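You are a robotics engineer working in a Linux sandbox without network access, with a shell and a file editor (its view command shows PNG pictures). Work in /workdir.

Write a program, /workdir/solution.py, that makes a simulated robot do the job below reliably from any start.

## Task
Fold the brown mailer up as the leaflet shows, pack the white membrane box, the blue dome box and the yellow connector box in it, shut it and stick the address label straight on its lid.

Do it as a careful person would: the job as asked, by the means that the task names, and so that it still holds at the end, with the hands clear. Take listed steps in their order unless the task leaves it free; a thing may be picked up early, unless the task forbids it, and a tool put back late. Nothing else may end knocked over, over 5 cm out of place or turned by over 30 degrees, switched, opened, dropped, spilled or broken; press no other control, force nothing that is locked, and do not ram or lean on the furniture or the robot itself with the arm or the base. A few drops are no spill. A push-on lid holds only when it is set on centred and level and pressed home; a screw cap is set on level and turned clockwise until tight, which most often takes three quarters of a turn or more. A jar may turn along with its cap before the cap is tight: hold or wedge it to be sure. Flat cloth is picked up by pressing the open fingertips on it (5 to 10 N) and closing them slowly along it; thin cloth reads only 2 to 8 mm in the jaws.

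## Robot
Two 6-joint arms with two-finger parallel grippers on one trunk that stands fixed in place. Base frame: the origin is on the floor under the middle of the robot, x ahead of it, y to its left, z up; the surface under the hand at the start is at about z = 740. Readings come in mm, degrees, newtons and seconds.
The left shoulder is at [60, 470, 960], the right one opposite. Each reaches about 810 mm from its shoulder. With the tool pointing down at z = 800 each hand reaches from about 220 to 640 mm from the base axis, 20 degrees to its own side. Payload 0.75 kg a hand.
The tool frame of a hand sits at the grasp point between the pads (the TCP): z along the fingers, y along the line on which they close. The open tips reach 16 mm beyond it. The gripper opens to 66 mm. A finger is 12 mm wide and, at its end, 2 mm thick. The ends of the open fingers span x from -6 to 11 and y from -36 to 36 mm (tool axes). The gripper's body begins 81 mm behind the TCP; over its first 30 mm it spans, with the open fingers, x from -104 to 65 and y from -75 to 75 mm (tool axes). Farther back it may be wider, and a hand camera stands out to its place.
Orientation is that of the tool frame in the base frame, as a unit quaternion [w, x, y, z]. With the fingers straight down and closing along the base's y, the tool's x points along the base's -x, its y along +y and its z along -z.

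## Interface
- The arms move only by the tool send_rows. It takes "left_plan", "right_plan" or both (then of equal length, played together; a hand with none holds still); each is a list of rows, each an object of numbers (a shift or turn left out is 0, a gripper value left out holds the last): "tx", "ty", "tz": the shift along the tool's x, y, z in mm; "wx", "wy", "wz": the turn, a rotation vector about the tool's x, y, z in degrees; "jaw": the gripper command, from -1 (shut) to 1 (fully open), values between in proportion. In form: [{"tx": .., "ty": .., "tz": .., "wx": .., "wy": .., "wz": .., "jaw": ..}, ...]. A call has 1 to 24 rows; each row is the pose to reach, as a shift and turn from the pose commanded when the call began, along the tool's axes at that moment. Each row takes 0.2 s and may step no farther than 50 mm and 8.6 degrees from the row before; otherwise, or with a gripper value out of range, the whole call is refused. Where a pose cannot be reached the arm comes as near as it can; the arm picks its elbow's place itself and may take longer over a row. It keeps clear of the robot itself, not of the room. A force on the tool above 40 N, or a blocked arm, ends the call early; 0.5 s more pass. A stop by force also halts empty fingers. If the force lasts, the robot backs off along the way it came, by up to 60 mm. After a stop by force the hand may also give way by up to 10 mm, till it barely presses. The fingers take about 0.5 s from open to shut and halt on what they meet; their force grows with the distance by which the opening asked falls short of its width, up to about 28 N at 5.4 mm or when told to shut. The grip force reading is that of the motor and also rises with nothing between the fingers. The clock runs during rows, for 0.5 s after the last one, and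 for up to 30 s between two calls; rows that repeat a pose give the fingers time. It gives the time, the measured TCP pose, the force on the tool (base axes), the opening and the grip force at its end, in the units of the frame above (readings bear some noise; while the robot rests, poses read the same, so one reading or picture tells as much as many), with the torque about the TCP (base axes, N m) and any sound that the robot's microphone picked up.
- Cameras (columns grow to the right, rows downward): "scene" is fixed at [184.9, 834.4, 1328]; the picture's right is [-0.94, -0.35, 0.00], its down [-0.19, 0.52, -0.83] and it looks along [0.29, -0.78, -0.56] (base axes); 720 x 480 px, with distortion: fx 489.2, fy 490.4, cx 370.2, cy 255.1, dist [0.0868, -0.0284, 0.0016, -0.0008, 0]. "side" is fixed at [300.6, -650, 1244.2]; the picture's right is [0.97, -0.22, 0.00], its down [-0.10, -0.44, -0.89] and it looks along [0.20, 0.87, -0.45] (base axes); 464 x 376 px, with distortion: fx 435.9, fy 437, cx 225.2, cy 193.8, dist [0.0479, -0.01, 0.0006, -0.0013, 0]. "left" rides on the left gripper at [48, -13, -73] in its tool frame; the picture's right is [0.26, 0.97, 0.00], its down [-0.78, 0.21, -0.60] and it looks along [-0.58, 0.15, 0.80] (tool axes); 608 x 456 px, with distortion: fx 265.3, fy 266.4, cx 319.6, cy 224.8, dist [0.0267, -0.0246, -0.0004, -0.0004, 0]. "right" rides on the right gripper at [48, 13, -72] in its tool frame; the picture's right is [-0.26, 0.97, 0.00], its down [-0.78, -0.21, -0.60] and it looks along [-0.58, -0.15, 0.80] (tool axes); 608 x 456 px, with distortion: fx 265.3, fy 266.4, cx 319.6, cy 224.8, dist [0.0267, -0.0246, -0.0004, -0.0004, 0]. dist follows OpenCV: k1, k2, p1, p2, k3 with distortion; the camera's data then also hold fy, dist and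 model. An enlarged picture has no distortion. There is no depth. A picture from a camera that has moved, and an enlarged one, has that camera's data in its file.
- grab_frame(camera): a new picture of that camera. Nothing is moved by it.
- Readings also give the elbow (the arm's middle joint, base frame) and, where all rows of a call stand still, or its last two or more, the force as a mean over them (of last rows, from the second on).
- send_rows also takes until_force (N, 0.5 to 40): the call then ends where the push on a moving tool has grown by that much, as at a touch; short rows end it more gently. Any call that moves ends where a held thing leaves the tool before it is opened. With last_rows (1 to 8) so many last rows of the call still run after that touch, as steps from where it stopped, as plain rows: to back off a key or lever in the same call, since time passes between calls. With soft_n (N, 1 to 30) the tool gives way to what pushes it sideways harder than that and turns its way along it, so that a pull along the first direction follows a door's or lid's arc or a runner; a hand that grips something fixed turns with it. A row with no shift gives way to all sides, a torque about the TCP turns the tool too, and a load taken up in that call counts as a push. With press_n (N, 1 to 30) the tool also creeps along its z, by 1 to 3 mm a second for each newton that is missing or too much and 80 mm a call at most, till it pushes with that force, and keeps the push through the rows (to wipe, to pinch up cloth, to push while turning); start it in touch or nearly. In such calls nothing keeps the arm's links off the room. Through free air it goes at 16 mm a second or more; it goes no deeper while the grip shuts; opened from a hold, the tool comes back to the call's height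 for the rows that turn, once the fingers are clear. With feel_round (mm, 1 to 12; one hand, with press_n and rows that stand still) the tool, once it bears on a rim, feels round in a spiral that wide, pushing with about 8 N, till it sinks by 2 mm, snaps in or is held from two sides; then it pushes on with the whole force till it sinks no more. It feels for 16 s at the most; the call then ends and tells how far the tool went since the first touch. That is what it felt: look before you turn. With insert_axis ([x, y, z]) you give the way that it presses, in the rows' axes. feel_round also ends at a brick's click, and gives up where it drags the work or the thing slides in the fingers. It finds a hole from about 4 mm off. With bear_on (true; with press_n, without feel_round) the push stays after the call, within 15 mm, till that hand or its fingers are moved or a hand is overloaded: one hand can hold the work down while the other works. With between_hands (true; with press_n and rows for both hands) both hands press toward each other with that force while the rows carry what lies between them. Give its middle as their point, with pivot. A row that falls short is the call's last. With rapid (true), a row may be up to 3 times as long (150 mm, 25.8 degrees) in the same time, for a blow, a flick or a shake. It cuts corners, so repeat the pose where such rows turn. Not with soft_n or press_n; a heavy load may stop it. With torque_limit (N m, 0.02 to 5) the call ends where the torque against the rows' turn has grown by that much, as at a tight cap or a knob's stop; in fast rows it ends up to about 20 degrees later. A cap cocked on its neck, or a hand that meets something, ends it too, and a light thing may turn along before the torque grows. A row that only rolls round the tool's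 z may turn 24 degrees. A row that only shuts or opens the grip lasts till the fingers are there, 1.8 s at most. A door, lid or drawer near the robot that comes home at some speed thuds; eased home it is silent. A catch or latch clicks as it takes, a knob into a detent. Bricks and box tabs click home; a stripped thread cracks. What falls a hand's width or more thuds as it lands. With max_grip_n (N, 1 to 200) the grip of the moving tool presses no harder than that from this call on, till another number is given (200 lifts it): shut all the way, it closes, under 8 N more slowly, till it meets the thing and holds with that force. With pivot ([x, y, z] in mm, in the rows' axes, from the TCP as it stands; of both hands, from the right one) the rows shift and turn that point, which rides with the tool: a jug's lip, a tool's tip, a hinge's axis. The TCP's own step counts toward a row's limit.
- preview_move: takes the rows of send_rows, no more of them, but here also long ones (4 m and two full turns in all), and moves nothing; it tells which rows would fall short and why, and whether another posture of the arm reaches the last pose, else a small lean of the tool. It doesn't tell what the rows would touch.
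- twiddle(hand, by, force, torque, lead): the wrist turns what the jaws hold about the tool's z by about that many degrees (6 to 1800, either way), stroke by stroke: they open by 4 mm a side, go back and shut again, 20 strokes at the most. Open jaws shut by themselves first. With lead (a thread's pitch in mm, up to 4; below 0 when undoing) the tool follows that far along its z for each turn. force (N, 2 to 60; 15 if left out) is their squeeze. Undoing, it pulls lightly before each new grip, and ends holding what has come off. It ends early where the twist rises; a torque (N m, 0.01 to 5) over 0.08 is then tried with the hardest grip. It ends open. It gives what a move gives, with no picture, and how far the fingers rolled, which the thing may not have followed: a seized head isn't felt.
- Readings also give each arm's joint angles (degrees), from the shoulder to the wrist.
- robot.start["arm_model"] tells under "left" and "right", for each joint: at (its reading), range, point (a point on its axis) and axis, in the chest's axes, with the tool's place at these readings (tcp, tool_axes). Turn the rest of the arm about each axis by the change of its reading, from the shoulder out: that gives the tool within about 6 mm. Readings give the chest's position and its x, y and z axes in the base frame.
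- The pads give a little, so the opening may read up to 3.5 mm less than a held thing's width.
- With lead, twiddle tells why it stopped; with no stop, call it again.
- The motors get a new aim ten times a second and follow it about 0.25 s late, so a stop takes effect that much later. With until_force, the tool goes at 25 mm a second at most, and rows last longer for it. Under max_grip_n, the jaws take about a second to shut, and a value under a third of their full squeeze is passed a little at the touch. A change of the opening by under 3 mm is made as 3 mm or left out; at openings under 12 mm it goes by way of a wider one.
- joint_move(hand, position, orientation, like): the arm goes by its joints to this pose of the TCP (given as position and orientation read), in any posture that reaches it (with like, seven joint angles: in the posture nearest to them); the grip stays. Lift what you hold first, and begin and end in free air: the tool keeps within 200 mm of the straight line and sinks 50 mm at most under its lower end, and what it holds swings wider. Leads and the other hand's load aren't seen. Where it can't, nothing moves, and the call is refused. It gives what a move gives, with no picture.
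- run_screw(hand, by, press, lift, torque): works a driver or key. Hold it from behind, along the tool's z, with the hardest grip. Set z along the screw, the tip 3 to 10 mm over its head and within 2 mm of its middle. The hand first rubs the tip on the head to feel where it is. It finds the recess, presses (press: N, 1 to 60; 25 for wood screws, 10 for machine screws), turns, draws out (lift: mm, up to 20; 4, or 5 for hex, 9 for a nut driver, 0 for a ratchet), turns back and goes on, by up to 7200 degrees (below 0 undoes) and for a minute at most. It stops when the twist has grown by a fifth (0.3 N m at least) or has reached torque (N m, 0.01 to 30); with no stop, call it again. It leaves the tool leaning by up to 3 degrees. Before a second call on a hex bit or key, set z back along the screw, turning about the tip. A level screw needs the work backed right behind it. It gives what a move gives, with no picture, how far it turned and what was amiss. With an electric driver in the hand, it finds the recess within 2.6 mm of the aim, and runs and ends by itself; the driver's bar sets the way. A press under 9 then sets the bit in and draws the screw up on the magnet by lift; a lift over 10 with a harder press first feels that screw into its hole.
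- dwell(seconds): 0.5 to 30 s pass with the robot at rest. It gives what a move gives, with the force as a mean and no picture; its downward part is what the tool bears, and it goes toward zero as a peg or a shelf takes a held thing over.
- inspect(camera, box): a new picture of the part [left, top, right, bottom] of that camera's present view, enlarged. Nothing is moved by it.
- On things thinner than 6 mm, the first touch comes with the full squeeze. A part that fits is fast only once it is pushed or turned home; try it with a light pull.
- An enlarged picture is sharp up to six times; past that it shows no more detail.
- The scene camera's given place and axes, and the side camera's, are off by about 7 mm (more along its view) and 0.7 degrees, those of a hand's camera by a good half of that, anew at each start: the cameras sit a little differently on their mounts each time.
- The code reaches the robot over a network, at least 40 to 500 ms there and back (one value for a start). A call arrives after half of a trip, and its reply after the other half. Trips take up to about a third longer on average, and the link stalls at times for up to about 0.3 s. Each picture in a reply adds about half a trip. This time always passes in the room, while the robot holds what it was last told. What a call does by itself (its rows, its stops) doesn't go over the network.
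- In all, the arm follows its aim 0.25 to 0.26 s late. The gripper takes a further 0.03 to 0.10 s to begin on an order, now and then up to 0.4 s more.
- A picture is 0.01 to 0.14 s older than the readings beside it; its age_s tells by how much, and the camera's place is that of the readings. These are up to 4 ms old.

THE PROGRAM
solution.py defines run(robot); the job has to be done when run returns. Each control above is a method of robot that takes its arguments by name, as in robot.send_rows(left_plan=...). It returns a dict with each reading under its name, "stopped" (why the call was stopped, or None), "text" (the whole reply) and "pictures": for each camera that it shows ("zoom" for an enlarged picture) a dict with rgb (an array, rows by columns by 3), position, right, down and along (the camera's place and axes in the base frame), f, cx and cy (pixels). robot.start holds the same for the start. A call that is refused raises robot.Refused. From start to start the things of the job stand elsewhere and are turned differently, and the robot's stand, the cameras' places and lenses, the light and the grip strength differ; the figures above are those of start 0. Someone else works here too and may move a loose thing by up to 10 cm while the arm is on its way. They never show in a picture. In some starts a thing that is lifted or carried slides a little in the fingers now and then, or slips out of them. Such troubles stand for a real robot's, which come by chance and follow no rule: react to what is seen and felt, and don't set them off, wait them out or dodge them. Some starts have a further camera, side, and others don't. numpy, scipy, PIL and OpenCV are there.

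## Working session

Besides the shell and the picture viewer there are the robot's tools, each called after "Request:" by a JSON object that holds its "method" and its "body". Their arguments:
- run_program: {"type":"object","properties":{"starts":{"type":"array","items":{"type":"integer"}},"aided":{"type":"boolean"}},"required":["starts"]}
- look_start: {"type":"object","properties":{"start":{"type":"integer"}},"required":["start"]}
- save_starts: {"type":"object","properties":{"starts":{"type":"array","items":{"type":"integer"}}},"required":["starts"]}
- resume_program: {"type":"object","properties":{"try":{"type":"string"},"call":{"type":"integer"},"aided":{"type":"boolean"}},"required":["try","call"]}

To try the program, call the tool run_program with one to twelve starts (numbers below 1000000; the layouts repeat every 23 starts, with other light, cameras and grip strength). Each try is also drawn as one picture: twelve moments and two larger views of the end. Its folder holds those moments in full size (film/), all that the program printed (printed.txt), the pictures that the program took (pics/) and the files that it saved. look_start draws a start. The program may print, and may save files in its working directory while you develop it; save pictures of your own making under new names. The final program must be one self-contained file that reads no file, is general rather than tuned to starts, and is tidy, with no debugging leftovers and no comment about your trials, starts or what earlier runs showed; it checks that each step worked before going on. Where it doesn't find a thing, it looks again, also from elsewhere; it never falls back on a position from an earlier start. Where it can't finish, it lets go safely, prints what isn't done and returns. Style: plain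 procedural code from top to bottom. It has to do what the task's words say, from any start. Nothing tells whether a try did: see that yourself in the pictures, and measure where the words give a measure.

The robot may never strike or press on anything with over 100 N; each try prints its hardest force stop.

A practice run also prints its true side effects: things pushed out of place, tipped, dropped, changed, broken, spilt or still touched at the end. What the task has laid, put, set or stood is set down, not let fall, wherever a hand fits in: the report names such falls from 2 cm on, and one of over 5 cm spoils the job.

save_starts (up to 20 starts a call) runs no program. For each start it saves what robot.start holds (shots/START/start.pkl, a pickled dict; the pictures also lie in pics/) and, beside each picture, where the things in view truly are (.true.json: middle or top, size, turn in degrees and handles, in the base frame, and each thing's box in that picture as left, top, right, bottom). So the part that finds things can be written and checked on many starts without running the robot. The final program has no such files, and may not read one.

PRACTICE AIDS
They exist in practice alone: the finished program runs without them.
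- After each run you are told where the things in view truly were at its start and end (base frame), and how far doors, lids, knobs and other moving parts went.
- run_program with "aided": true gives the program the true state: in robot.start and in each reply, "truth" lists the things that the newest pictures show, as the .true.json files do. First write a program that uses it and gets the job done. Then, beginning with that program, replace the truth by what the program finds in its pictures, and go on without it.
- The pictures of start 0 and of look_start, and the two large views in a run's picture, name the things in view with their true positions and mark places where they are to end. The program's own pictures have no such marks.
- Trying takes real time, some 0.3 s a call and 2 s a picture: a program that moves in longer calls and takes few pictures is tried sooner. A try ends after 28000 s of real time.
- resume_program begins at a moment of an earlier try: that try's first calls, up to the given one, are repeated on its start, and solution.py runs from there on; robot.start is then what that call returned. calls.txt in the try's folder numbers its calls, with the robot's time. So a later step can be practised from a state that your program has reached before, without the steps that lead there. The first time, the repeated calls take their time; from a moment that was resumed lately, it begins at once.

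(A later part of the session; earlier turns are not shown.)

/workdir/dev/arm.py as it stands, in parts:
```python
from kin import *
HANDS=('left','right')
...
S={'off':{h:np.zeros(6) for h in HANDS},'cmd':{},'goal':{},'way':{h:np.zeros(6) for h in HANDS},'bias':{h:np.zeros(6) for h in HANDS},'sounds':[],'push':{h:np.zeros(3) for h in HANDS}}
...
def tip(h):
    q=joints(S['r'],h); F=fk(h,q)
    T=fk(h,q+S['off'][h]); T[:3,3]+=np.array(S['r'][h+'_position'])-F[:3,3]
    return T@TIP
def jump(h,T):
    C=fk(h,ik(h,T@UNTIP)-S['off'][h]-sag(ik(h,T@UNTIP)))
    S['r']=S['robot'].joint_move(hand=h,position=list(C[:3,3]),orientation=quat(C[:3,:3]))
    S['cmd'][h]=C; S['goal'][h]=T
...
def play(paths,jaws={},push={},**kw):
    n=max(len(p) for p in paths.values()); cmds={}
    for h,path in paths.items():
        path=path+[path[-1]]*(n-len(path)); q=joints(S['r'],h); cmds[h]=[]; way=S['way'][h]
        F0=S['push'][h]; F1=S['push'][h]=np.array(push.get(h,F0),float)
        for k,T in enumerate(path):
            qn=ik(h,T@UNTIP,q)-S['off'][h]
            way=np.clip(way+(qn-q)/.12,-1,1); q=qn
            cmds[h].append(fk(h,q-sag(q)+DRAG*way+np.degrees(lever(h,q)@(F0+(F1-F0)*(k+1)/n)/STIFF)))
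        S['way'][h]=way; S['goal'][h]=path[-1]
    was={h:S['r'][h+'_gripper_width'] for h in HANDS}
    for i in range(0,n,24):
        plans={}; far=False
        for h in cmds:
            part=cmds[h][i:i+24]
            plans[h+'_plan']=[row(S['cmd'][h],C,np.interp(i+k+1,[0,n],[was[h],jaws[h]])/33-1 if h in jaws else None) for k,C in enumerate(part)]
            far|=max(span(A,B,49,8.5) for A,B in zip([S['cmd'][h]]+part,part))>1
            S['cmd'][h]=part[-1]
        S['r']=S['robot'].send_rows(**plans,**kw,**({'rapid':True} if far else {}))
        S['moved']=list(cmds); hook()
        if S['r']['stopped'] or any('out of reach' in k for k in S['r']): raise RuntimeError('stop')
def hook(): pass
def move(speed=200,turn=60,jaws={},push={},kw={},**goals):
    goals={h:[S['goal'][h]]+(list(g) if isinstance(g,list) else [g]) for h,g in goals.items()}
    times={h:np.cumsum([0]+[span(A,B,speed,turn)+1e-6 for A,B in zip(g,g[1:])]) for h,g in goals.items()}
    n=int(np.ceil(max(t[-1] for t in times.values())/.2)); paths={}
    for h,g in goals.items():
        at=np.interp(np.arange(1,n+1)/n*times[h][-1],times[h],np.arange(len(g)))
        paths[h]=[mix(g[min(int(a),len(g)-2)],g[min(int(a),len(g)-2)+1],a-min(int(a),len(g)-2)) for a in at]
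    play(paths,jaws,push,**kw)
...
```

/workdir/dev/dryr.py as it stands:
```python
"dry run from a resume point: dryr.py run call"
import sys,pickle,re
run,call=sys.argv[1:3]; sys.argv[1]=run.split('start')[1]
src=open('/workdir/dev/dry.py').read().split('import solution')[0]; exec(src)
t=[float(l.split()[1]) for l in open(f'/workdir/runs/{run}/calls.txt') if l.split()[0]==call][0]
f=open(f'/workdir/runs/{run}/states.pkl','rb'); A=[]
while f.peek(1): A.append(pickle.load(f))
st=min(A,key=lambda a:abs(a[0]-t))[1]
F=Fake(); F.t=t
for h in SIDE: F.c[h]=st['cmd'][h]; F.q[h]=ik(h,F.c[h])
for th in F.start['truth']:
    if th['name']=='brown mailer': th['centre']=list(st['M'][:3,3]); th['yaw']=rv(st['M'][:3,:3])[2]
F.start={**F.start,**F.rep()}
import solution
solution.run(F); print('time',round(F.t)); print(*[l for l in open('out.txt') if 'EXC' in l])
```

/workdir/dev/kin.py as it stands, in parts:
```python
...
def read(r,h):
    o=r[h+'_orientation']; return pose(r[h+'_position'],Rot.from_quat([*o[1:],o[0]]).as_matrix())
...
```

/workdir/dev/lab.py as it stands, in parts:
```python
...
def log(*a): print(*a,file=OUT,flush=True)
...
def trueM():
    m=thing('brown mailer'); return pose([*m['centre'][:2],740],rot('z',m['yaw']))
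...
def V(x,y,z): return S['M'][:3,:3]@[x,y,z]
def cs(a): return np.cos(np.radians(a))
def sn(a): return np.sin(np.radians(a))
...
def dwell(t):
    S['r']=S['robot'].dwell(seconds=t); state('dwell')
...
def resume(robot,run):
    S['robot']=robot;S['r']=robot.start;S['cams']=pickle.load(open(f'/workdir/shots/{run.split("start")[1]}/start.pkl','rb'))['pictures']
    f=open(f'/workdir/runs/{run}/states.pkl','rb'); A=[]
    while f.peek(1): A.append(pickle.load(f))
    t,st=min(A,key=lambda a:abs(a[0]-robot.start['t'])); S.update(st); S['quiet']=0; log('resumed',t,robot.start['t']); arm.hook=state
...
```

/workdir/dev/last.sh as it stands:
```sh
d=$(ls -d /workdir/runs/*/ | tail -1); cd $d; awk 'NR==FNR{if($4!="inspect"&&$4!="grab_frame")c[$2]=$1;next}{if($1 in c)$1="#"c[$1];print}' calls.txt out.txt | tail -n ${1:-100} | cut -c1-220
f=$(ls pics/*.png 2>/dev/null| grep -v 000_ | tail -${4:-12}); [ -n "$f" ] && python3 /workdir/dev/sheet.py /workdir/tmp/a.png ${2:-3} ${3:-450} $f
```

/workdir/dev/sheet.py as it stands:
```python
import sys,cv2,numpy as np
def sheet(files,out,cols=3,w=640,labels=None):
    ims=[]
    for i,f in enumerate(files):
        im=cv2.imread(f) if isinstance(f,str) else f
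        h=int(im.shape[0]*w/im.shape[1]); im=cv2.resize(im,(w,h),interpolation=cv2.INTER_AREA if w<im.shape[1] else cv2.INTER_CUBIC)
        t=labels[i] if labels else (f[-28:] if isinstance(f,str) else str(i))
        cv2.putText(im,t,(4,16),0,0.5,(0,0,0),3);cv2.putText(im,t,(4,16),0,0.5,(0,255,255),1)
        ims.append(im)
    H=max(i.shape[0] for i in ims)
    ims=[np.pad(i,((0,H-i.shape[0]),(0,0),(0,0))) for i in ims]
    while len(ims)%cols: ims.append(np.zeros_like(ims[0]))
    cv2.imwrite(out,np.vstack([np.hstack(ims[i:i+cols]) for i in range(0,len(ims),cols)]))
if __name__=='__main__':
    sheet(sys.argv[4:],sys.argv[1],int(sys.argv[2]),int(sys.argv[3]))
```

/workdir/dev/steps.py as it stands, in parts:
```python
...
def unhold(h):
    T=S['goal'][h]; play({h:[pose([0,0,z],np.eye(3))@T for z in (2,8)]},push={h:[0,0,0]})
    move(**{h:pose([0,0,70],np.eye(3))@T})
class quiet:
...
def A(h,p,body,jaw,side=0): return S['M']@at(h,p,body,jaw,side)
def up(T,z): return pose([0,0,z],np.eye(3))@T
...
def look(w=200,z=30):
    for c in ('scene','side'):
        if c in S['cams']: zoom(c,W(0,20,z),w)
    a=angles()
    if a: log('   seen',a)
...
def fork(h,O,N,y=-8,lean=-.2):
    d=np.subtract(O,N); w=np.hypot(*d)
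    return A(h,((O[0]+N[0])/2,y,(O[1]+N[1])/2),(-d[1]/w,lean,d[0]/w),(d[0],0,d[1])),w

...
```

```bash
cd /workdir; d=runs/047_start12; awk 'NR==FNR{if($4!="inspect"&&$4!="grab_frame")c[$2]=$1;next}{if($1 in c)$1="#"c[$1];print}' $d/calls.txt $d/out.txt | tail -40 | cut -c1-200; cat runs/048_start12/solution.py; cat runs/048_start12/out.txt | cut -c1-160
```

```text
resumed 181.1 181.1
#136 7 l-162,39,88 e-2,-1,-2 w0/16 F1
#139 8 l-68,27,21 e1,0,-1 w0/16 F1 bw=74 lbe=143
#140 8 dwell l-67,28,21 e2,1,-0 w0/15 F1 lbe=145
#141 8 l-93,20,67 e-2,1,-2 w0/16 F-3 lbe=80
#144 8 l-96,-12,11 e-27,12,-6 w0/15 F17 366,21,741,-91,0 lfe=86
#145 8 dwell l-95,-11,11 e-26,12,-6 w0/16 F15 366,20,741,-91,0
#146 8 l-92,-16,62 e-1,0,-0 w0/16 F-2 fw=82 lfe=52
#153 10 l-53,-10,4 e-1,-1,-0 w0/16 F21 365,21,741,-91,0 lfe=48 rlw=-0
#156 11 r70,28,21 e1,1,0 w0/15 F1 bw=73 rbe=132
#157 11 dwell r69,28,21 e0,2,0 w0/16 F0
#158 11 r93,20,66 e1,0,-2 w0/16 F-2 rbe=74
#161 11 r68,-26,16 e-1,-3,-1 w0/16 F2 368,25,741,-89,0 fw=72 lfe=45 rfe=157
#162 11 dwell r68,-26,16 e-2,-3,-1 w0/16 F1
#163 11 r93,-17,59 e2,-1,-4 w0/16 F-2 rfe=89
#164 12 r193,-8,90 e3,-0,0 w0/16 F-2
#165 12 r168,-9,95 e1,0,-1 w0/16 F0
#167 13 r151,-5,14 e0,3,2 w4/4 F6 riw=66 rwt=9
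#168 13 r96,-7,70 e-2,1,1 w2/20 F2 rbe=88 riw=4 row=86 rwt=-3
#171 13 r91,-8,57 e-7,0,10 w3/6 F7 rbe=90 rfe=90 row=90 rwt=-6
#172 13 r132,-7,32 e1,1,-1 w4/20 F-1 rbe=73 rfe=88 riw=26 row=36 rwt=45
#173 13 r139,-7,11 e-0,1,1 w4/20 F6 riw=28 row=9 rwt=76
#174 13 r79,-8,51 e2,-0,-0 w2/20 F2 rbe=141 rfe=147 riw=2 row=103 rwt=-3
#175 13 dwell r78,-8,50 e0,-0,-1 w2/20 F1 fw=68 rbe=136 rfe=144 row=104 rwt=-5
#176 13 r117,-8,45 e1,0,-3 w2/20 F-0 fw=72 rbe=79 rfe=88 riw=5 row=58 rwt=21
#177 13 r113,-8,54 e1,-0,-1 w30/0 F-2 riw=13 rwt=18
#178 13 r122,-11,123 e1,-3,1 w30/0 F-1 bw=64
#181 15 r143,-0,59 e1,-0,-1 w10/0 F2
#182 17 r136,-1,41 e-3,-1,1 w49/0 F2 rbe=86 riw=23 row=84 rwt=26
#183 17 r114,0,38 e-1,0,0 w49/0 F2 rbe=106 rfe=118 riw=29 row=97 rwt=41
#184 17 r91,-0,41 e-4,1,3 w41/0 F2 rbe=101 rfe=105 riw=38 row=94 rwt=45
#185 17 r93,-5,34 e-4,0,2 w37/1 F2 rbe=93 rfe=95 riw=52 row=90 rwt=58
#186 17 r78,-7,31 e-4,1,4 w30/0 F0 fw=74 rbe=90 rfe=90 riw=82 row=89 rwt=54 stopped: stopped in row 2 (right hand): the held thing left the tool; the commanded pose is now the stopped in row 2 (right 
EXC  RuntimeError('stop')
import sys
sys.path.insert(0,'/workdir/dev')
from steps import *
@safe
def run(robot):
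    resume(robot,'042_start12'); h='right'
    F=lambda a,M=None,u=3:G(h,'front',{'front':a},40+u*.27,-48.5-u,-75,M=M)
    fw=lambda:[t['now'] for t in S['r']['truth'] if 'front wall' in t['name']]
    S['M']=trueM(); S['quiet']=1
    move(right=F(82)); move(right=F(82),jaws={h:0},push={h:[0,0,-3]}); S['M']=pose([440,-60,740],rot('z',-80)); move(right=F(82))
    for a,t in ((72,0),(93,0),(62,0),(93,0),(50,0),(93,0),(93,5),(62,5),(93,0),(110,2),(120,2)):
        move(right=F(a),jaws={h:0},push={h:[0,0,-3]},turn=40); dwell(.5+t); x=fw()
        play({h:[F(a)]*2},jaws={h:66},push={h:[0,0,0]}); log(a,t,x,fw()); S['M']=trueM()
resumed 149.0 149.0
72 0 [72.2] [72.2]
93 0 [91.7] [81.2]
62 0 [62.7] [65.2]
93 0 [91.9] [81.2]
167.4 12  r42,-60,2 e2,-4,1 w11/0 F0 455,-50,742,-77,0 fw=74 right hand out of reach, approached as far as the arm can: row 5 (row 5: the arm can't take that po
EXC  RuntimeError('stop')
```

View /workdir/start0/pics/000_scene.png

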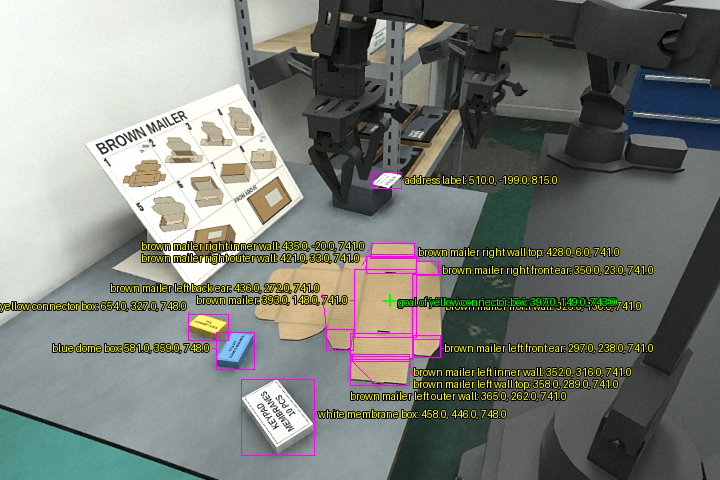

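```bash
cd /workdir
python3 - <<'E'
import re
s=open('dev/arm.py').read()
s=s.replace("""        if S['r']['stopped'] or any('out of reach' in k for k in S['r']): raise RuntimeError('stop')""",
"""        if S['r']['stopped'] and 'held thing' in S['r']['stopped']:
            k=int(re.search(r'row (\\d+)',S['r']['stopped']).group(1))
            for h in cmds: S['cmd'][h]=read(S['r'],h)
            return play({h:p[min(i+k-1,len(p)-1):] for h,p in paths.items()},jaws,push,**kw)
        if S['r']['stopped'] or any('out of reach' in k for k in S['r']): raise RuntimeError('stop')""").replace("from kin import *","import re\nfrom kin import *")
open('dev/arm.py','w').write(s)
E
cat > solution.py <<'E'
import sys
sys.path.insert(0,'/workdir/dev')
from steps import *
@safe
def run(robot):
    resume(robot,'047_start12'); h='right'; g='left'; log(robot.start['stopped']); S['cmd'][h]=read(S['r'],h)
    look(110)
    for O,N,k in (((96,25),(67,30),1),((96,18),(75,20),1)):
        T,w=fork(h,O,N,-8*k,-.2*k); move(right=T,jaws={h:w},push={h:V(-1.5,0,0)},speed=30,turn=25)
    for w in (14,0): move(right=fork(h,(96,16),(84,16))[0],jaws={h:w},speed=20,push={h:[0,0,0]}); dwell(.5)
    log(S['r']['text'][:100])
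    move(right=fork(h,(96,16),(84,16))[0],jaws={h:40},speed=20); move(right=fork(h,(96,110),(84,110))[0])
    look(110)
E
```

```text
(no output)
```

Request:
{"method": "resume_program", "body": {"try": "047_start12", "call": 186, "aided": true}}

```text
start 12: the program ran to its end; ended at 272 s after 13 calls; force stops 0; side effects: pk box is still touched; picture: runs/049_start12/film.png
truly, at the start (base frame, mm): brown mailer middle [395.0, 18.0, 741.0], turned -88.0 degrees; white membrane box middle [310.0, 208.0, 748.0], turned -102.0 degrees; brown mailer inside top [399.0, 18.0, 743.0], turned -88.0 degrees; blue dome box middle [494.0, 276.0, 748.0], turned -14.0 degrees; yellow connector box middle [623.0, 177.0, 748.0], turned -95.0 degrees; address label middle [299.0, -358.0, 815.0], turned -80.0 degrees; brown mailer right front ear middle [328.0, -95.0, 741.0], turned to -0.0 degrees (shut 90.0, open 0.0); brown mailer right outer wall middle [400.0, -100.0, 741.0], turned to -0.0 degrees (shut 90.0, open 0.0); brown mailer right wall top middle [401.0, -128.0, 741.0], turned to 0.0 degrees (shut 90.0, open 0.0); brown mailer right inner wall middle [402.0, -155.0, 741.0], turned to 0.0 degrees (shut 90.0, open 0.0); brown mailer front wall middle [322.0, 15.0, 741.0], turned to 0.0 degrees (shut 90.0, open 0.0); brown mailer right back ear middle [471.0, -90.0, 741.0], turned to 0.0 degrees (shut 90.0, open 0.0); brown mailer back wall middle [468.0, 21.0, 741.0], turned to -0.0 degrees (shut 90.0, open 0.0); brown mailer left inner wall middle [388.0, 191.0, 741.0], turned to 0.0 degrees (shut 90.0, open 0.0); brown mailer left wall top middle [389.0, 164.0, 741.0], turned to 0.0 degrees (shut 90.0, open 0.0); brown mailer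 right lid wing middle [544.0, -76.0, 741.0], turned to 0.0 degrees (shut 90.0, open 0.0)
truly, at the end (base frame, mm): brown mailer middle [370.0, 25.0, 741.0], turned -88.0 degrees; white membrane box middle [329.0, 422.0, 748.0], turned -180.0 degrees; brown mailer inside top [374.0, 25.0, 743.0], turned -88.0 degrees; blue dome box middle [515.0, 199.0, 748.0], turned -10.0 degrees; yellow connector box middle [623.0, 177.0, 748.0], turned -95.0 degrees; address label middle [299.0, -358.0, 815.0], turned -80.0 degrees; brown mailer left front ear middle [325.0, 128.0, 768.0], turned to 44.6 degrees (shut 90.0, open 0.0); brown mailer left outer wall middle [365.0, 143.0, 742.0], turned to 0.6 degrees (shut 90.0, open 0.0); brown mailer left back ear middle [406.0, 120.0, 771.0], turned to 79.7 degrees (shut 90.0, open 0.0); brown mailer front wall middle [315.0, 23.0, 765.0], turned to 74.9 degrees (shut 90.0, open 0.0); brown mailer right inner wall middle [374.0, -77.0, 803.0], turned to 62.6 degrees (shut 90.0, open 0.0); brown mailer left wall top middle [364.0, 170.0, 742.0], turned to 0.2 degrees (shut 90.0, open 0.0); brown mailer back wall middle [429.0, 27.0, 764.0], turned to 65.2 degrees (shut 90.0, open 0.0); brown mailer right wall top middle [374.0, -95.0, 786.0], turned to 24.0 degrees (shut 90.0, open 0.0); brown mailer right front ear middle [339.0, -68.0, 769.0], turned to 86.8 degrees (shut 90.0, open 0.0); brown mailer left inner wall middle [363.0, 196.0, 750.0], turned to 19.4 degrees (shut 90.0, open 0.0)
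truly, parts that move: brown mailer right front ear turns from 90 (shut) to 0 (open) degrees: -0 at the start, -35.8 to 157.4 on the way, 86.8 at the end; brown mailer right outer wall turns from 90 (shut) to 0 (open) degrees: -0 at the start, -0.1 to 104.5 on the way, 87.7 at the end; brown mailer right wall top turns from 90 (shut) to 0 (open) degrees: 0 at the start, -6.3 to 75.9 on the way, 24 at the end; brown mailer right inner wall turns from 90 (shut) to 0 (open) degrees: 0 at the start, 0 to 113.3 on the way, 62.6 at the end; brown mailer front wall turns from 90 (shut) to 0 (open) degrees: 0 at the start, 0 to 90.4 on the way, 74.9 at the end; brown mailer right back ear turns from 90 (shut) to 0 (open) degrees: 0 at the start, -1.3 to 141.3 on the way, 88.3 at the end; brown mailer back wall turns from 90 (shut) to 0 (open) degrees: -0 at the start, -0 to 81.4 on the way, 65.2 at the end; brown mailer left inner wall turns from 90 (shut) to 0 (open) degrees: 0 at the start, 0 to 19.4 on the way, 19.4 at the end
```

```bash
cd /workdir; bash dev/last.sh 30 2 600 4
```

```text
resumed 262.1 262.1
stopped in row 2 (right hand): the held thing left the tool; the commanded pose is now the measured one
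#189 9 r77,-7,31 e-4,1,3 w30/2 F1
#190 9 r81,-2,30 e-5,6,11 w21/2 F2 370,27,741,-87,0 rbe=93 rfe=94 riw=96 row=90 rwt=56 stopped: stopped in row 2 (right hand): the held thing left the tool; the commanded pose is now the stopped in row 2 (right hand): th
#191 9 r81,-3,29 e-5,5,10 w20/2 F4 riw=98
#192 10 r83,-4,29 e-7,4,13 w16/7 F4 370,27,741,-88,0 rbe=89 rfe=89 riw=107 row=89
#193 10 dwell r83,-4,29 e-7,4,13 w16/6 F4
#194 10 r84,-3,28 e-6,5,12 w14/19 F11 riw=112 rwt=54
#195 10 dwell r84,-3,28 e-6,5,12 w14/20 F11 riw=113
t: 269.9
left_position: [354.3, 85.5, 757.7]
left_orientation: [0.177, 0.981, -0.044, 0.071]
left_co
#196 12 r84,-6,26 e-6,2,10 w41/0 F1 370,26,741,-88,0 riw=101 row=88 rwt=45
#197 12 r86,-8,118 e-4,0,8 w40/0 F-3 370,25,741,-88,0 rfe=87 riw=63 rwt=24
```

View /workdir/tmp/a.png

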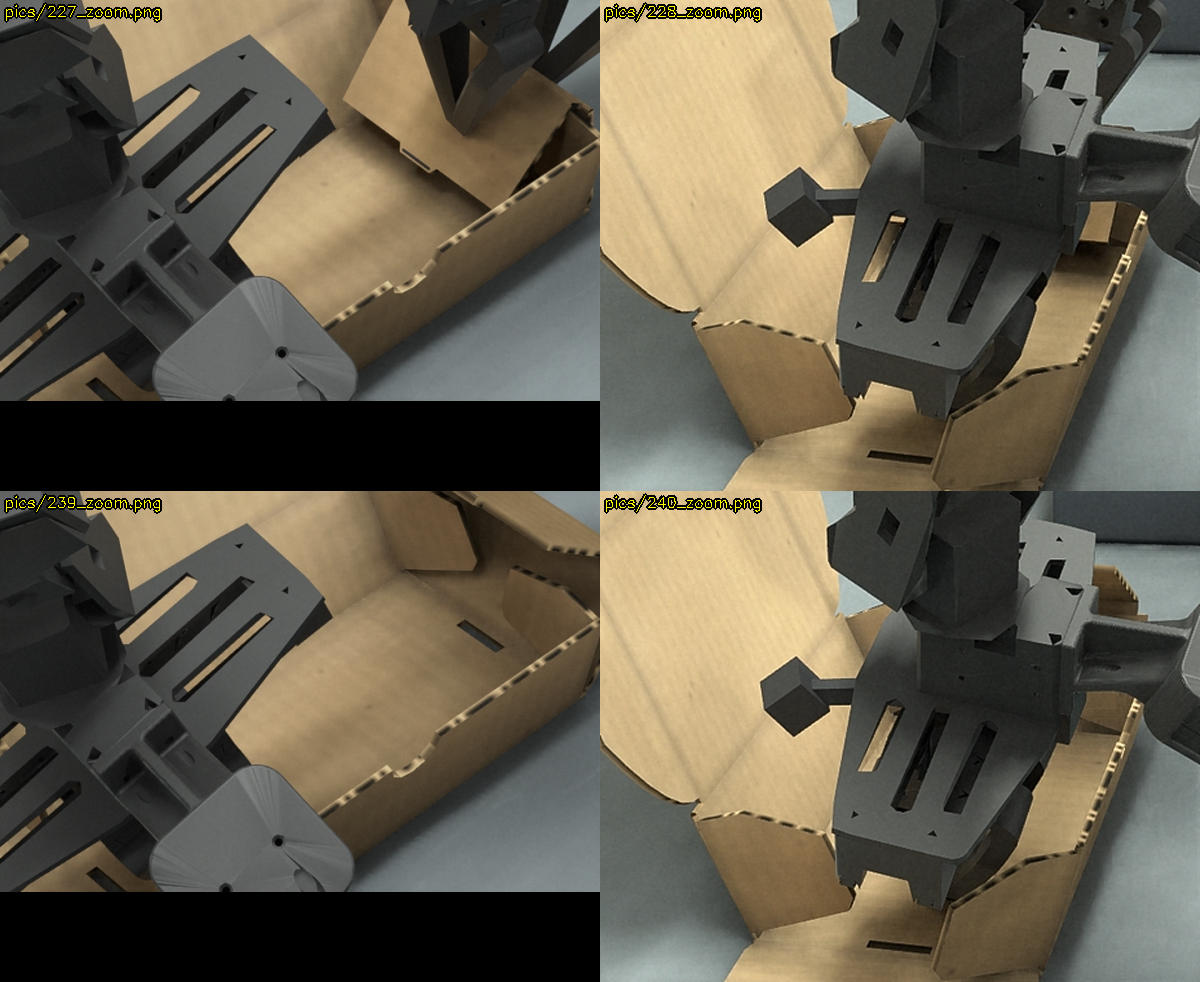

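```bash
cd /workdir; cat >> dev/steps.py <<'E'
def nudge(h):
    U=lambda p:A(h,p,(.2,-.2,1),(1,0,0))
    K=lambda a,r,o=7:U((65,48.5+r*cs(a)+o*sn(a),1.5+r*sn(a)-o*cs(a)))
    with quiet():
        move(**{h:[U((130,0,215)),U((120,150,215)),U((65,150,200)),K(58,168)]},jaws={h:0})
    move(**{h:[K(a,172) for a in (65,75,85,94)]},speed=120)
    K=lambda a,r,o=7:U((60,-48.5-r*cs(a)-o*sn(a),1.5+r*sn(a)-o*cs(a)))
    with quiet():
        move(**{h:[U((65,70,215)),U((110,-60,200)),U((80,-95,90)),K(55,38)]})
    move(**{h:[K(a,38) for a in (70,85,96)]},speed=50)
    move(**{h:[K(65,40),U((70,-85,110)),U((140,-40,125))]})
E
cat > solution.py <<'E'
import sys
sys.path.insert(0,'/workdir/dev')
from steps import *
@safe
def run(robot):
    resume(robot,'047_start12'); h='right'; g='left'; S['M']=trueM()
    nudge(h); look(130); S['M']=trueM()
    T,w=fork(h,(142,60),(132,63),0,0)
    move(right=[up(T,55),T],jaws={h:w},speed=100)
    for O,N,k in (((140,44),(100,66),0),((115,39),(72,62),0),((96,38),(58,54),.2),((96,32),(61,43),.6),((96,27),(67,32),1),((96,22),(75,24),1)):
        T,w=fork(h,O,N,-8*k,-.2*k); move(right=T,jaws={h:w},push={h:V(-1.5,0,0)},speed=30,turn=25)
    for w in (14,0): move(right=fork(h,(96,20),(84,20))[0],jaws={h:w},speed=20,push={h:[0,0,0]}); dwell(.5)
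    look(110)
    move(right=fork(h,(96,20),(84,20))[0],jaws={h:40},speed=20); move(right=fork(h,(96,110),(84,110))[0])
    look(110)
E
python3 dev/dryr.py 047_start12 178
```

```text
line | [11] | right joint-[  41.0   29.0  106.0   42.0   33.0 -173.0] 4
line | [11] | right joint-[  42.0   29.0  105.0   41.0   33.0 -172.0] 6
line | [11] | right joint-[  46.0   32.0   99.0   34.0   33.0 -161.0] 27
line | [11] | right rail-right inner 5
time 276
```

Request:
{"method": "resume_program", "body": {"try": "047_start12", "call": 178, "aided": true}}

```text
start 12: the program ran to its end; ended at 282 s after 26 calls; force stops 0; side effects: none; picture: runs/050_start12/film.png
truly, at the start (base frame, mm): brown mailer middle [395.0, 18.0, 741.0], turned -88.0 degrees; white membrane box middle [310.0, 208.0, 748.0], turned -102.0 degrees; brown mailer inside top [399.0, 18.0, 743.0], turned -88.0 degrees; blue dome box middle [494.0, 276.0, 748.0], turned -14.0 degrees; yellow connector box middle [623.0, 177.0, 748.0], turned -95.0 degrees; address label middle [299.0, -358.0, 815.0], turned -80.0 degrees; brown mailer right front ear middle [328.0, -95.0, 741.0], turned to -0.0 degrees (shut 90.0, open 0.0); brown mailer right outer wall middle [400.0, -100.0, 741.0], turned to -0.0 degrees (shut 90.0, open 0.0); brown mailer right wall top middle [401.0, -128.0, 741.0], turned to 0.0 degrees (shut 90.0, open 0.0); brown mailer right inner wall middle [402.0, -155.0, 741.0], turned to 0.0 degrees (shut 90.0, open 0.0); brown mailer front wall middle [322.0, 15.0, 741.0], turned to 0.0 degrees (shut 90.0, open 0.0); brown mailer right back ear middle [471.0, -90.0, 741.0], turned to 0.0 degrees (shut 90.0, open 0.0); brown mailer back wall middle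 [468.0, 21.0, 741.0], turned to -0.0 degrees (shut 90.0, open 0.0); brown mailer left inner wall middle [388.0, 191.0, 741.0], turned to 0.0 degrees (shut 90.0, open 0.0); brown mailer left wall top middle [389.0, 164.0, 741.0], turned to 0.0 degrees (shut 90.0, open 0.0); brown mailer right lid wing middle [544.0, -76.0, 741.0], turned to 0.0 degrees (shut 90.0, open 0.0)
truly, at the end (base frame, mm): brown mailer middle [367.0, 21.0, 741.0], turned -88.0 degrees; white membrane box middle [329.0, 422.0, 748.0], turned -180.0 degrees; brown mailer inside top [371.0, 21.0, 743.0], turned -88.0 degrees; blue dome box middle [515.0, 199.0, 748.0], turned -10.0 degrees; yellow connector box middle [623.0, 177.0, 748.0], turned -95.0 degrees; address label middle [299.0, -358.0, 815.0], turned -80.0 degrees; brown mailer left front ear middle [328.0, 126.0, 765.0], turned to 38.4 degrees (shut 90.0, open 0.0); brown mailer left back ear middle [397.0, 116.0, 768.0], turned to 79.6 degrees (shut 90.0, open 0.0); brown mailer left outer wall middle [364.0, 139.0, 742.0], turned to 0.7 degrees (shut 90.0, open 0.0); brown mailer front wall middle [318.0, 20.0, 766.0], turned to 88.9 degrees (shut 90.0, open 0.0); brown mailer right inner wall middle [370.0, -76.0, 800.0], turned to 63.1 degrees (shut 90.0, open 0.0); brown mailer left wall top middle [363.0, 167.0, 742.0], turned to 0.2 degrees (shut 90.0, open 0.0); brown mailer back wall middle [420.0, 23.0, 766.0], turned to 80.3 degrees (shut 90.0, open 0.0); brown mailer right lid wing middle [434.0, -76.0, 837.0], turned to -0.2 degrees (shut 90.0, open 0.0); brown mailer right wall top middle [371.0, -98.0, 786.0], turned to 34.6 degrees (shut 90.0, open 0.0); brown mailer right front ear middle [342.0, -70.0, 765.0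], turned to 87.7 degrees (shut 90.0, open 0.0)
truly, parts that move: brown mailer right front ear turns from 90 (shut) to 0 (open) degrees: -0 at the start, -35.8 to 157.4 on the way, 87.7 at the end; brown mailer right outer wall turns from 90 (shut) to 0 (open) degrees: -0 at the start, -0.1 to 104.5 on the way, 86.1 at the end; brown mailer right wall top turns from 90 (shut) to 0 (open) degrees: 0 at the start, -6.3 to 75.9 on the way, 34.6 at the end; brown mailer right inner wall turns from 90 (shut) to 0 (open) degrees: 0 at the start, 0 to 113.1 on the way, 63.1 at the end; brown mailer front wall turns from 90 (shut) to 0 (open) degrees: 0 at the start, 0 to 90.4 on the way, 88.9 at the end; brown mailer right back ear turns from 90 (shut) to 0 (open) degrees: 0 at the start, -1.3 to 141.3 on the way, 88.4 at the end; brown mailer back wall turns from 90 (shut) to 0 (open) degrees: -0 at the start, -0 to 92.3 on the way, 80.3 at the end; brown mailer left inner wall turns from 90 (shut) to 0 (open) degrees: 0 at the start, 0 to 19.4 on the way, 19.4 at the end
```

```bash
cd /workdir; bash dev/last.sh 40 2 560 6
```

```text
resumed 252.3 252.3
#180 7 r68,47,171 e3,4,-2 w0/16 F-0 bw=92 l=3 llw=-3 tf=2
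#182 7 r59,-55,39 e-1,-3,-1 w0/16 F1 bw=82 fw=89 lfe=38 row=54
#183 7 r141,-38,125 e1,2,-0 w0/15 F-0 llw=-1
#186 9 r145,-0,58 e1,-0,-2 w13/0 F1 rbe=81
#187 11 r137,-2,43 e-3,-2,-1 w46/0 F3 rbe=86 riw=22 row=77 rwt=22
#188 11 r114,-1,39 e-1,-1,0 w48/0 F2 rbe=90 rfe=90 riw=29 row=90 rwt=37
#189 11 r94,-2,39 e-2,-1,1 w41/0 F2 riw=40 rwt=50
#190 11 r92,-3,34 e-5,1,3 w38/0 F4 riw=47 rwt=60
#191 11 r77,-5,33 e-4,3,3 w29/2 F3 bw=80 riw=64 rwt=69
#192 11 r82,-5,28 e-3,3,5 w23/1 F1 riw=86 stopped: stopped in row 2 (right hand): the held thing left the tool; the commanded pose is now the stopped in row 2 (right hand): the held thing left the tool; the commanded pos
#193 11 r82,-6,27 e-3,2,4 w21/3 F2 row=89 rwt=67
#194 12 r85,-4,28 e-5,4,8 w16/1 F-0 369,26,741,-88,0 riw=99 stopped: stopped in row 2 (right hand): the held thing left the tool; the commanded pose is now the stopped in row 2 (right hand): the held thing left the tool;
#195 12 r86,-5,30 e-4,3,10 w14/2 F-1 368,25,742,-89,0 riw=104 rwt=66
#196 12 dwell r86,-5,30 e-4,3,10 w14/2 F0
#197 12 r87,-5,29 e-3,3,9 w8/20 F1 368,26,742,-89,0 riw=113 row=90
#198 12 dwell r87,-5,28 e-3,3,8 w8/20 F0
#201 14 r87,-7,28 e-3,1,8 w40/1 F2 368,22,741,-89,0 rbe=88 riw=91 row=86 rwt=51
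#202 14 r85,-9,117 e-5,-1,7 w40/0 F-3 367,21,741,-88,0 rfe=88 riw=63 rwt=35
```

```bash
cd /workdir; cat > solution.py <<'E'
import sys
sys.path.insert(0,'/workdir/dev')
from steps import *
@safe
def run(robot):
    resume(robot,'050_start12'); h='right'; g='left'; S['M']=trueM()
    T=S['goal'][h]=tip(h)
    for F,z in ((12,0),(18,-2),(24,-4),(28,-6),(32,-8)):
        play({h:[up(T,z)]*3},jaws={h:0},push={h:[0,0,-F]})
    look(110); T=tip(h)
    play({h:[T]*3},jaws={h:0},push={h:[0,0,0]})
    move(right=T,jaws={h:40},speed=20); move(right=up(T,90))
    look(110)
E
```

```text
(no output)
```

Request:
{"method": "resume_program", "body": {"try": "050_start12", "call": 198, "aided": true}}

```text
start 12: the program ran to its end; ended at 289 s after 12 calls; force stops 0; side effects: pk box left front ear is still touched; picture: runs/051_start12/film.png
truly, at the start (base frame, mm): brown mailer middle [395.0, 18.0, 741.0], turned -88.0 degrees; white membrane box middle [310.0, 208.0, 748.0], turned -102.0 degrees; brown mailer inside top [399.0, 18.0, 743.0], turned -88.0 degrees; blue dome box middle [494.0, 276.0, 748.0], turned -14.0 degrees; yellow connector box middle [623.0, 177.0, 748.0], turned -95.0 degrees; address label middle [299.0, -358.0, 815.0], turned -80.0 degrees; brown mailer right front ear middle [328.0, -95.0, 741.0], turned to -0.0 degrees (shut 90.0, open 0.0); brown mailer right outer wall middle [400.0, -100.0, 741.0], turned to -0.0 degrees (shut 90.0, open 0.0); brown mailer right wall top middle [401.0, -128.0, 741.0], turned to 0.0 degrees (shut 90.0, open 0.0); brown mailer right inner wall middle [402.0, -155.0, 741.0], turned to 0.0 degrees (shut 90.0, open 0.0); brown mailer front wall middle [322.0, 15.0, 741.0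], turned to 0.0 degrees (shut 90.0, open 0.0); brown mailer right back ear middle [471.0, -90.0, 741.0], turned to 0.0 degrees (shut 90.0, open 0.0); brown mailer back wall middle [468.0, 21.0, 741.0], turned to -0.0 degrees (shut 90.0, open 0.0); brown mailer left inner wall middle [388.0, 191.0, 741.0], turned to 0.0 degrees (shut 90.0, open 0.0); brown mailer left wall top middle [389.0, 164.0, 741.0], turned to 0.0 degrees (shut 90.0, open 0.0); brown mailer right lid wing middle [544.0, -76.0, 741.0], turned to 0.0 degrees (shut 90.0, open 0.0)
truly, at the end (base frame, mm): brown mailer middle [367.0, 14.0, 741.0], turned -87.0 degrees; white membrane box middle [329.0, 422.0, 748.0], turned -180.0 degrees; brown mailer inside top [371.0, 14.0, 743.0], turned -87.0 degrees; blue dome box middle [515.0, 199.0, 748.0], turned -10.0 degrees; yellow connector box middle [623.0, 177.0, 748.0], turned -95.0 degrees; address label middle [299.0, -358.0, 815.0], turned -80.0 degrees; brown mailer left front ear middle [325.0, 118.0, 765.0], turned to 38.4 degrees (shut 90.0, open 0.0); brown mailer left back ear middle [394.0, 109.0, 768.0], turned to 79.4 degrees (shut 90.0, open 0.0); brown mailer left outer wall middle [360.0, 132.0, 742.0], turned to 1.0 degrees (shut 90.0, open 0.0); brown mailer right inner wall middle [372.0, -82.0, 797.0], turned to 65.9 degrees (shut 90.0, open 0.0); brown mailer left wall top middle [359.0, 160.0, 742.0], turned to 0.2 degrees (shut 90.0, open 0.0); brown mailer front wall middle [318.0, 11.0, 766.0], turned to 88.6 degrees (shut 90.0, open 0.0); brown mailer right lid wing middle [436.0, -82.0, 837.0], turned to -0.2 degrees (shut 90.0, open 0.0); brown mailer right wall top middle [373.0, -105.0, 786.0], turned to 37.6 degrees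 (shut 90.0, open 0.0); brown mailer back wall middle [419.0, 17.0, 766.0], turned to 80.3 degrees (shut 90.0, open 0.0); brown mailer left inner wall middle [358.0, 185.0, 751.0], turned to 19.4 degrees (shut 90.0, open 0.0)
truly, parts that move: brown mailer right front ear turns from 90 (shut) to 0 (open) degrees: -0 at the start, -0 to 90 on the way, 89 at the end; brown mailer right outer wall turns from 90 (shut) to 0 (open) degrees: -0 at the start, -0 to 90.5 on the way, 85.7 at the end; brown mailer right wall top turns from 90 (shut) to 0 (open) degrees: 0 at the start, 0 to 71.5 on the way, 37.6 at the end; brown mailer right inner wall turns from 90 (shut) to 0 (open) degrees: 0 at the start, 0 to 113.1 on the way, 65.9 at the end; brown mailer front wall turns from 90 (shut) to 0 (open) degrees: 0 at the start, 0 to 89.3 on the way, 88.6 at the end; brown mailer right back ear turns from 90 (shut) to 0 (open) degrees: 0 at the start, 0 to 90.1 on the way, 88.3 at the end; brown mailer back wall turns from 90 (shut) to 0 (open) degrees: -0 at the start, -0 to 92.3 on the way, 80.3 at the end; brown mailer left inner wall turns from 90 (shut) to 0 (open) degrees: 0 at the start, 0 to 19.4 on the way, 19.4 at the end
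```

```bash
cd /workdir; bash dev/last.sh 40 2 560 6
```

```text
resumed 279.4 279.4
#199 9 r89,-7,28 e1,-1,-0 w8/20 F7 367,25,742,-89,0
#200 9 r89,-7,28 e1,-1,2 w8/20 F17
#201 9 r89,-7,27 e1,-1,2 w8/21 F22
#202 9 r90,-8,20 e2,-2,-3 w8/20 F21 367,24,742,-89,0 riw=110 rwt=70
#203 9 r92,-10,12 e4,-4,-8 w8/20 F21 366,23,742,-89,0 riw=109 rwt=71
#206 11 r93,-10,9 e1,-0,-3 w8/20 F-3 367,21,742,-89,0
#207 12 r87,-7,21 e-4,3,9 w40/0 F-1 367,15,741,-87,0 lfe=37 rbe=88 riw=88 row=86 rwt=52
#208 12 r88,-8,113 e-3,2,11 w41/0 F-2 367,14,741,-87,0 lfe=38 riw=66 rwt=38
```

View /workdir/tmp/a.png

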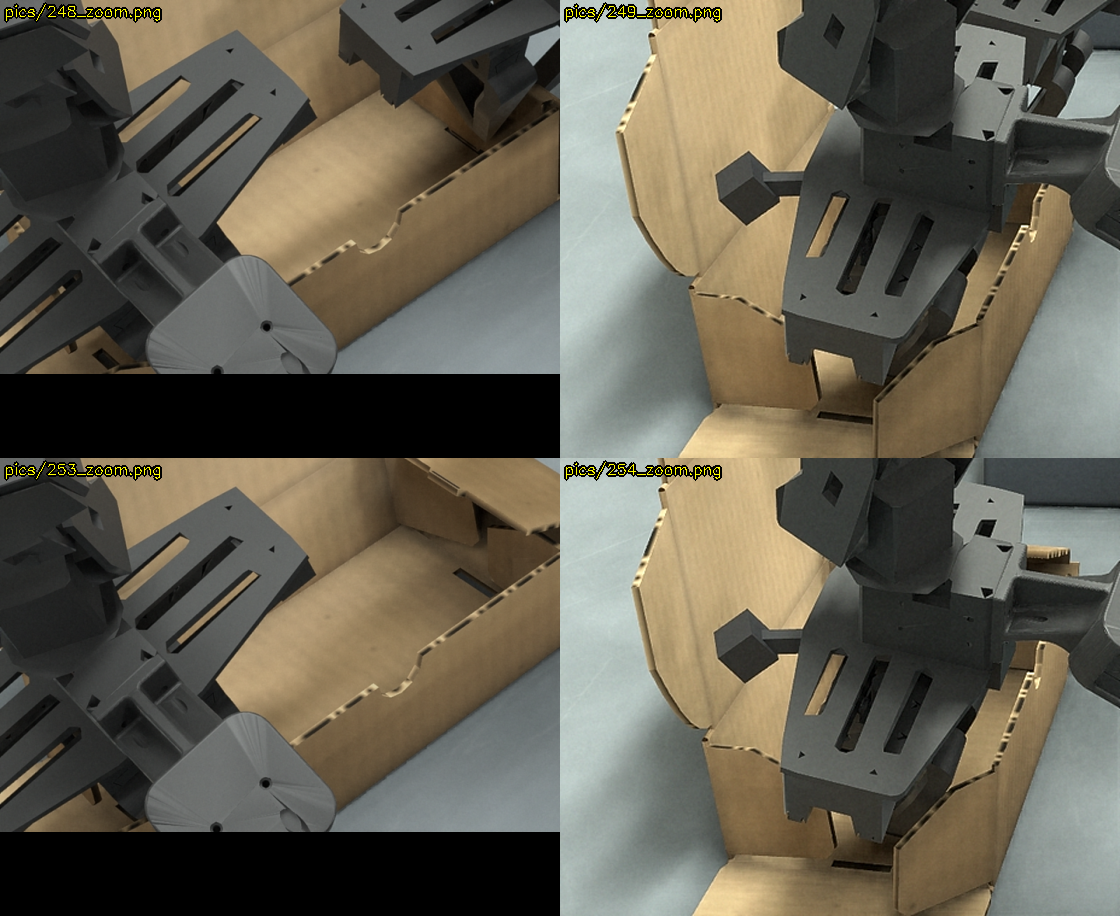

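```bash
cd /workdir
cat > solution.py <<'E'
import sys
sys.path.insert(0,'/workdir/dev')
from steps import *
@safe
def run(robot):
    resume(robot,'050_start12'); h='right'; g='left'; S['M']=trueM()
    T=fork(h,(96,36),(84,36))[0]
    move(right=tip(h),jaws={h:18}); move(right=T,speed=20)
    U=lambda p:A(g,p,(.3,-.1,1),(1,0,0))
    K=lambda a,r,o=7:U((65,48.5+r*cs(a)+o*sn(a),1.5+r*sn(a)-o*cs(a)))
    with quiet():
        unhold(g); move(left=[U((120,0,200)),U((120,110,205)),U((65,110,200)),K(72,170)])
    move(left=K(94,172),speed=80)
    play({h:[T]*4},jaws={h:0})
    T=S['goal'][h]=tip(h)
    for F,z in ((18,-2),(24,-4),(28,-8),(30,-14)):
        play({h:[up(T,z)]*3},jaws={h:0},push={h:[0,0,-F]})
    look(110); T=tip(h)
    play({h:[T]*3},jaws={h:0},push={h:[0,0,0]})
    move(right=T,jaws={h:40},speed=20); move(right=up(T,90))
E
python3 dev/dryr.py 050_start12 198
```

```text
line | [17] | right rail-right inner 6
line | [19] | right rail-right inner -12
time 297
```

Request:
{"method": "resume_program", "body": {"try": "050_start12", "call": 198, "aided": true}}

```text
start 12: the program ran to its end; ended at 298 s after 16 calls; force stops 0; side effects: none; picture: runs/052_start12/film.png
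truly, at the start (base frame, mm): brown mailer middle [395.0, 18.0, 741.0], turned -88.0 degrees; white membrane box middle [310.0, 208.0, 748.0], turned -102.0 degrees; brown mailer inside top [399.0, 18.0, 743.0], turned -88.0 degrees; blue dome box middle [494.0, 276.0, 748.0], turned -14.0 degrees; yellow connector box middle [623.0, 177.0, 748.0], turned -95.0 degrees; address label middle [299.0, -358.0, 815.0], turned -80.0 degrees; brown mailer right front ear middle [328.0, -95.0, 741.0], turned to -0.0 degrees (shut 90.0, open 0.0); brown mailer right outer wall middle [400.0, -100.0, 741.0], turned to -0.0 degrees (shut 90.0, open 0.0); brown mailer right wall top middle [401.0, -128.0, 741.0], turned to 0.0 degrees (shut 90.0, open 0.0); brown mailer right inner wall middle [402.0, -155.0, 741.0], turned to 0.0 degrees (shut 90.0, open 0.0); brown mailer front wall middle [322.0, 15.0, 741.0], turned to 0.0 degrees (shut 90.0, open 0.0); brown mailer right back ear middle [471.0, -90.0, 741.0], turned to 0.0 degrees (shut 90.0, open 0.0); brown mailer back wall middle [468.0, 21.0, 741.0], turned to -0.0 degrees (shut 90.0, open 0.0); brown mailer left inner wall middle [388.0, 191.0, 741.0], turned to 0.0 degrees (shut 90.0, open 0.0); brown mailer left wall top middle [389.0, 164.0, 741.0], turned to 0.0 degrees (shut 90.0, open 0.0); brown mailer right lid wing middle [544.0, -76.0, 741.0], turned to 0.0 degrees (shut 90.0, open 0.0)
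truly, at the end (base frame, mm): brown mailer middle [361.0, 28.0, 741.0], turned -90.0 degrees; white membrane box middle [329.0, 422.0, 748.0], turned -180.0 degrees; brown mailer inside top [365.0, 28.0, 743.0], turned -90.0 degrees; blue dome box middle [515.0, 199.0, 748.0], turned -10.0 degrees; yellow connector box middle [623.0, 177.0, 748.0], turned -95.0 degrees; address label middle [299.0, -358.0, 815.0], turned -80.0 degrees; brown mailer right inner wall middle [361.0, -69.0, 797.0], turned to 69.6 degrees (shut 90.0, open 0.0); brown mailer right lid wing middle [429.0, -71.0, 836.0], turned to -0.2 degrees (shut 90.0, open 0.0); brown mailer tuck flap middle [440.0, 28.0, 902.0], turned to 1.4 degrees (shut 90.0, open 0.0); brown mailer right wall top middle [361.0, -92.0, 786.0], turned to 34.7 degrees (shut 90.0, open 0.0); brown mailer right front ear middle [333.0, -63.0, 765.0], turned to 87.7 degrees (shut 90.0, open 0.0); brown mailer right outer wall middle [361.0, -79.0, 762.0], turned to 57.6 degrees (shut 90.0, open 0.0); brown mailer right back ear middle [394.0, -66.0, 768.0], turned to 79.6 degrees (shut 90.0, open 0.0); brown mailer left lid wing middle [428.0, 128.0, 836.0], turned to -1.1 degrees (shut 90.0, open 0.0); brown mailer lid middle [428.0, 28.0, 836.0], turned to 0.5 degrees (shut 90.0, open 0.0); brown mailer front wall middle [312.0, 28.0, 766.0], turned to 88.9 degrees (shut 90.0, open 0.0)
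truly, parts that move: brown mailer right front ear turns from 90 (shut) to 0 (open) degrees: -0 at the start, -0 to 90 on the way, 87.7 at the end; brown mailer right outer wall turns from 90 (shut) to 0 (open) degrees: -0 at the start, -0 to 90.5 on the way, 57.6 at the end; brown mailer right wall top turns from 90 (shut) to 0 (open) degrees: 0 at the start, 0 to 66.8 on the way, 34.7 at the end; brown mailer right inner wall turns from 90 (shut) to 0 (open) degrees: 0 at the start, 0 to 120.8 on the way, 69.6 at the end; brown mailer front wall turns from 90 (shut) to 0 (open) degrees: 0 at the start, 0 to 89.1 on the way, 88.9 at the end; brown mailer right back ear turns from 90 (shut) to 0 (open) degrees: 0 at the start, 0 to 90 on the way, 79.6 at the end; brown mailer back wall turns from 90 (shut) to 0 (open) degrees: -0 at the start, -0 to 80.5 on the way, 80 at the end; brown mailer left inner wall turns from 90 (shut) to 0 (open) degrees: 0 at the start, 0 to 0 on the way, 0 at the end
```

```bash
cd /workdir; bash dev/last.sh 40 2 560 6
```

```text
resumed 279.4 279.4
#199 8 r89,-7,28 e1,-1,-0 w18/1 F-0 367,21,741,-88,0 riw=104 row=89 rwt=56
#200 8 r88,-6,41 e-2,2,5 w19/2 F-5 368,21,745,-88,2 low=2 riw=101 rwt=52
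#204 13 l-62,53,205 e3,9,31 w0/16 F1 367,24,748,-88,3 l=1
#205 14 r85,-7,45 e-5,1,9 w8/17 F1 364,28,752,-89,8 riw=121 row=90 rwt=58
#206 17 r90,-14,34 e4,-7,-9 w8/20 F9 359,24,742,-87,0 rwt=60
#207 17 r91,-14,34 e6,-7,-7 w8/20 F1 359,23,742,-87,0 riw=120
#208 17 r91,-13,34 e5,-7,-3 w8/20 F23 361,23,741,-88,0
#209 17 r91,-13,27 e6,-7,-4 w8/20 F24 riw=114 rwt=66
#212 19 r91,-13,25 e0,0,-1 w8/20 F-4 362,22,744,-88,1
#213 20 r88,-10,35 e-3,3,8 w40/1 F-2 363,17,741,-87,0 rbe=88 rfe=89 riw=85 row=83 rwt=45
#214 20 r88,-11,125 e-3,2,8 w40/0 F-2 361,28,741,-90,0 rbe=80 riw=70 row=58 rwt=35
```

```bash
cd /workdir
python3 - <<'E'
s=open('dev/arm.py').read()
s=s.replace("""            for h in cmds: S['cmd'][h]=read(S['r'],h)
            return play({h:p[min(i+k-1,len(p)-1):] for h,p in paths.items()},jaws,push,**kw)""","""            for h in HANDS: S['cmd'][h]=read(S['r'],h)
            return play({**{h:[S['goal'][h]] for h in HANDS},**{h:p[min(i+k-1,len(p)-1):] for h,p in paths.items()}},jaws,push)""")
open('dev/arm.py','w').write(s)
s=open('solution.py').read()
s=s.replace("""    T=fork(h,(96,36),(84,36))[0]
    move(right=tip(h),jaws={h:18}); move(right=T,speed=20)""","""    T=S['goal'][h]=tip(h); S['push'][g]=np.zeros(3); jump(g,up(tip(g),5))
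    play({h:[T]*2},jaws={h:16})""")
open('solution.py','w').write(s)
E
```

```text
(no output)
```

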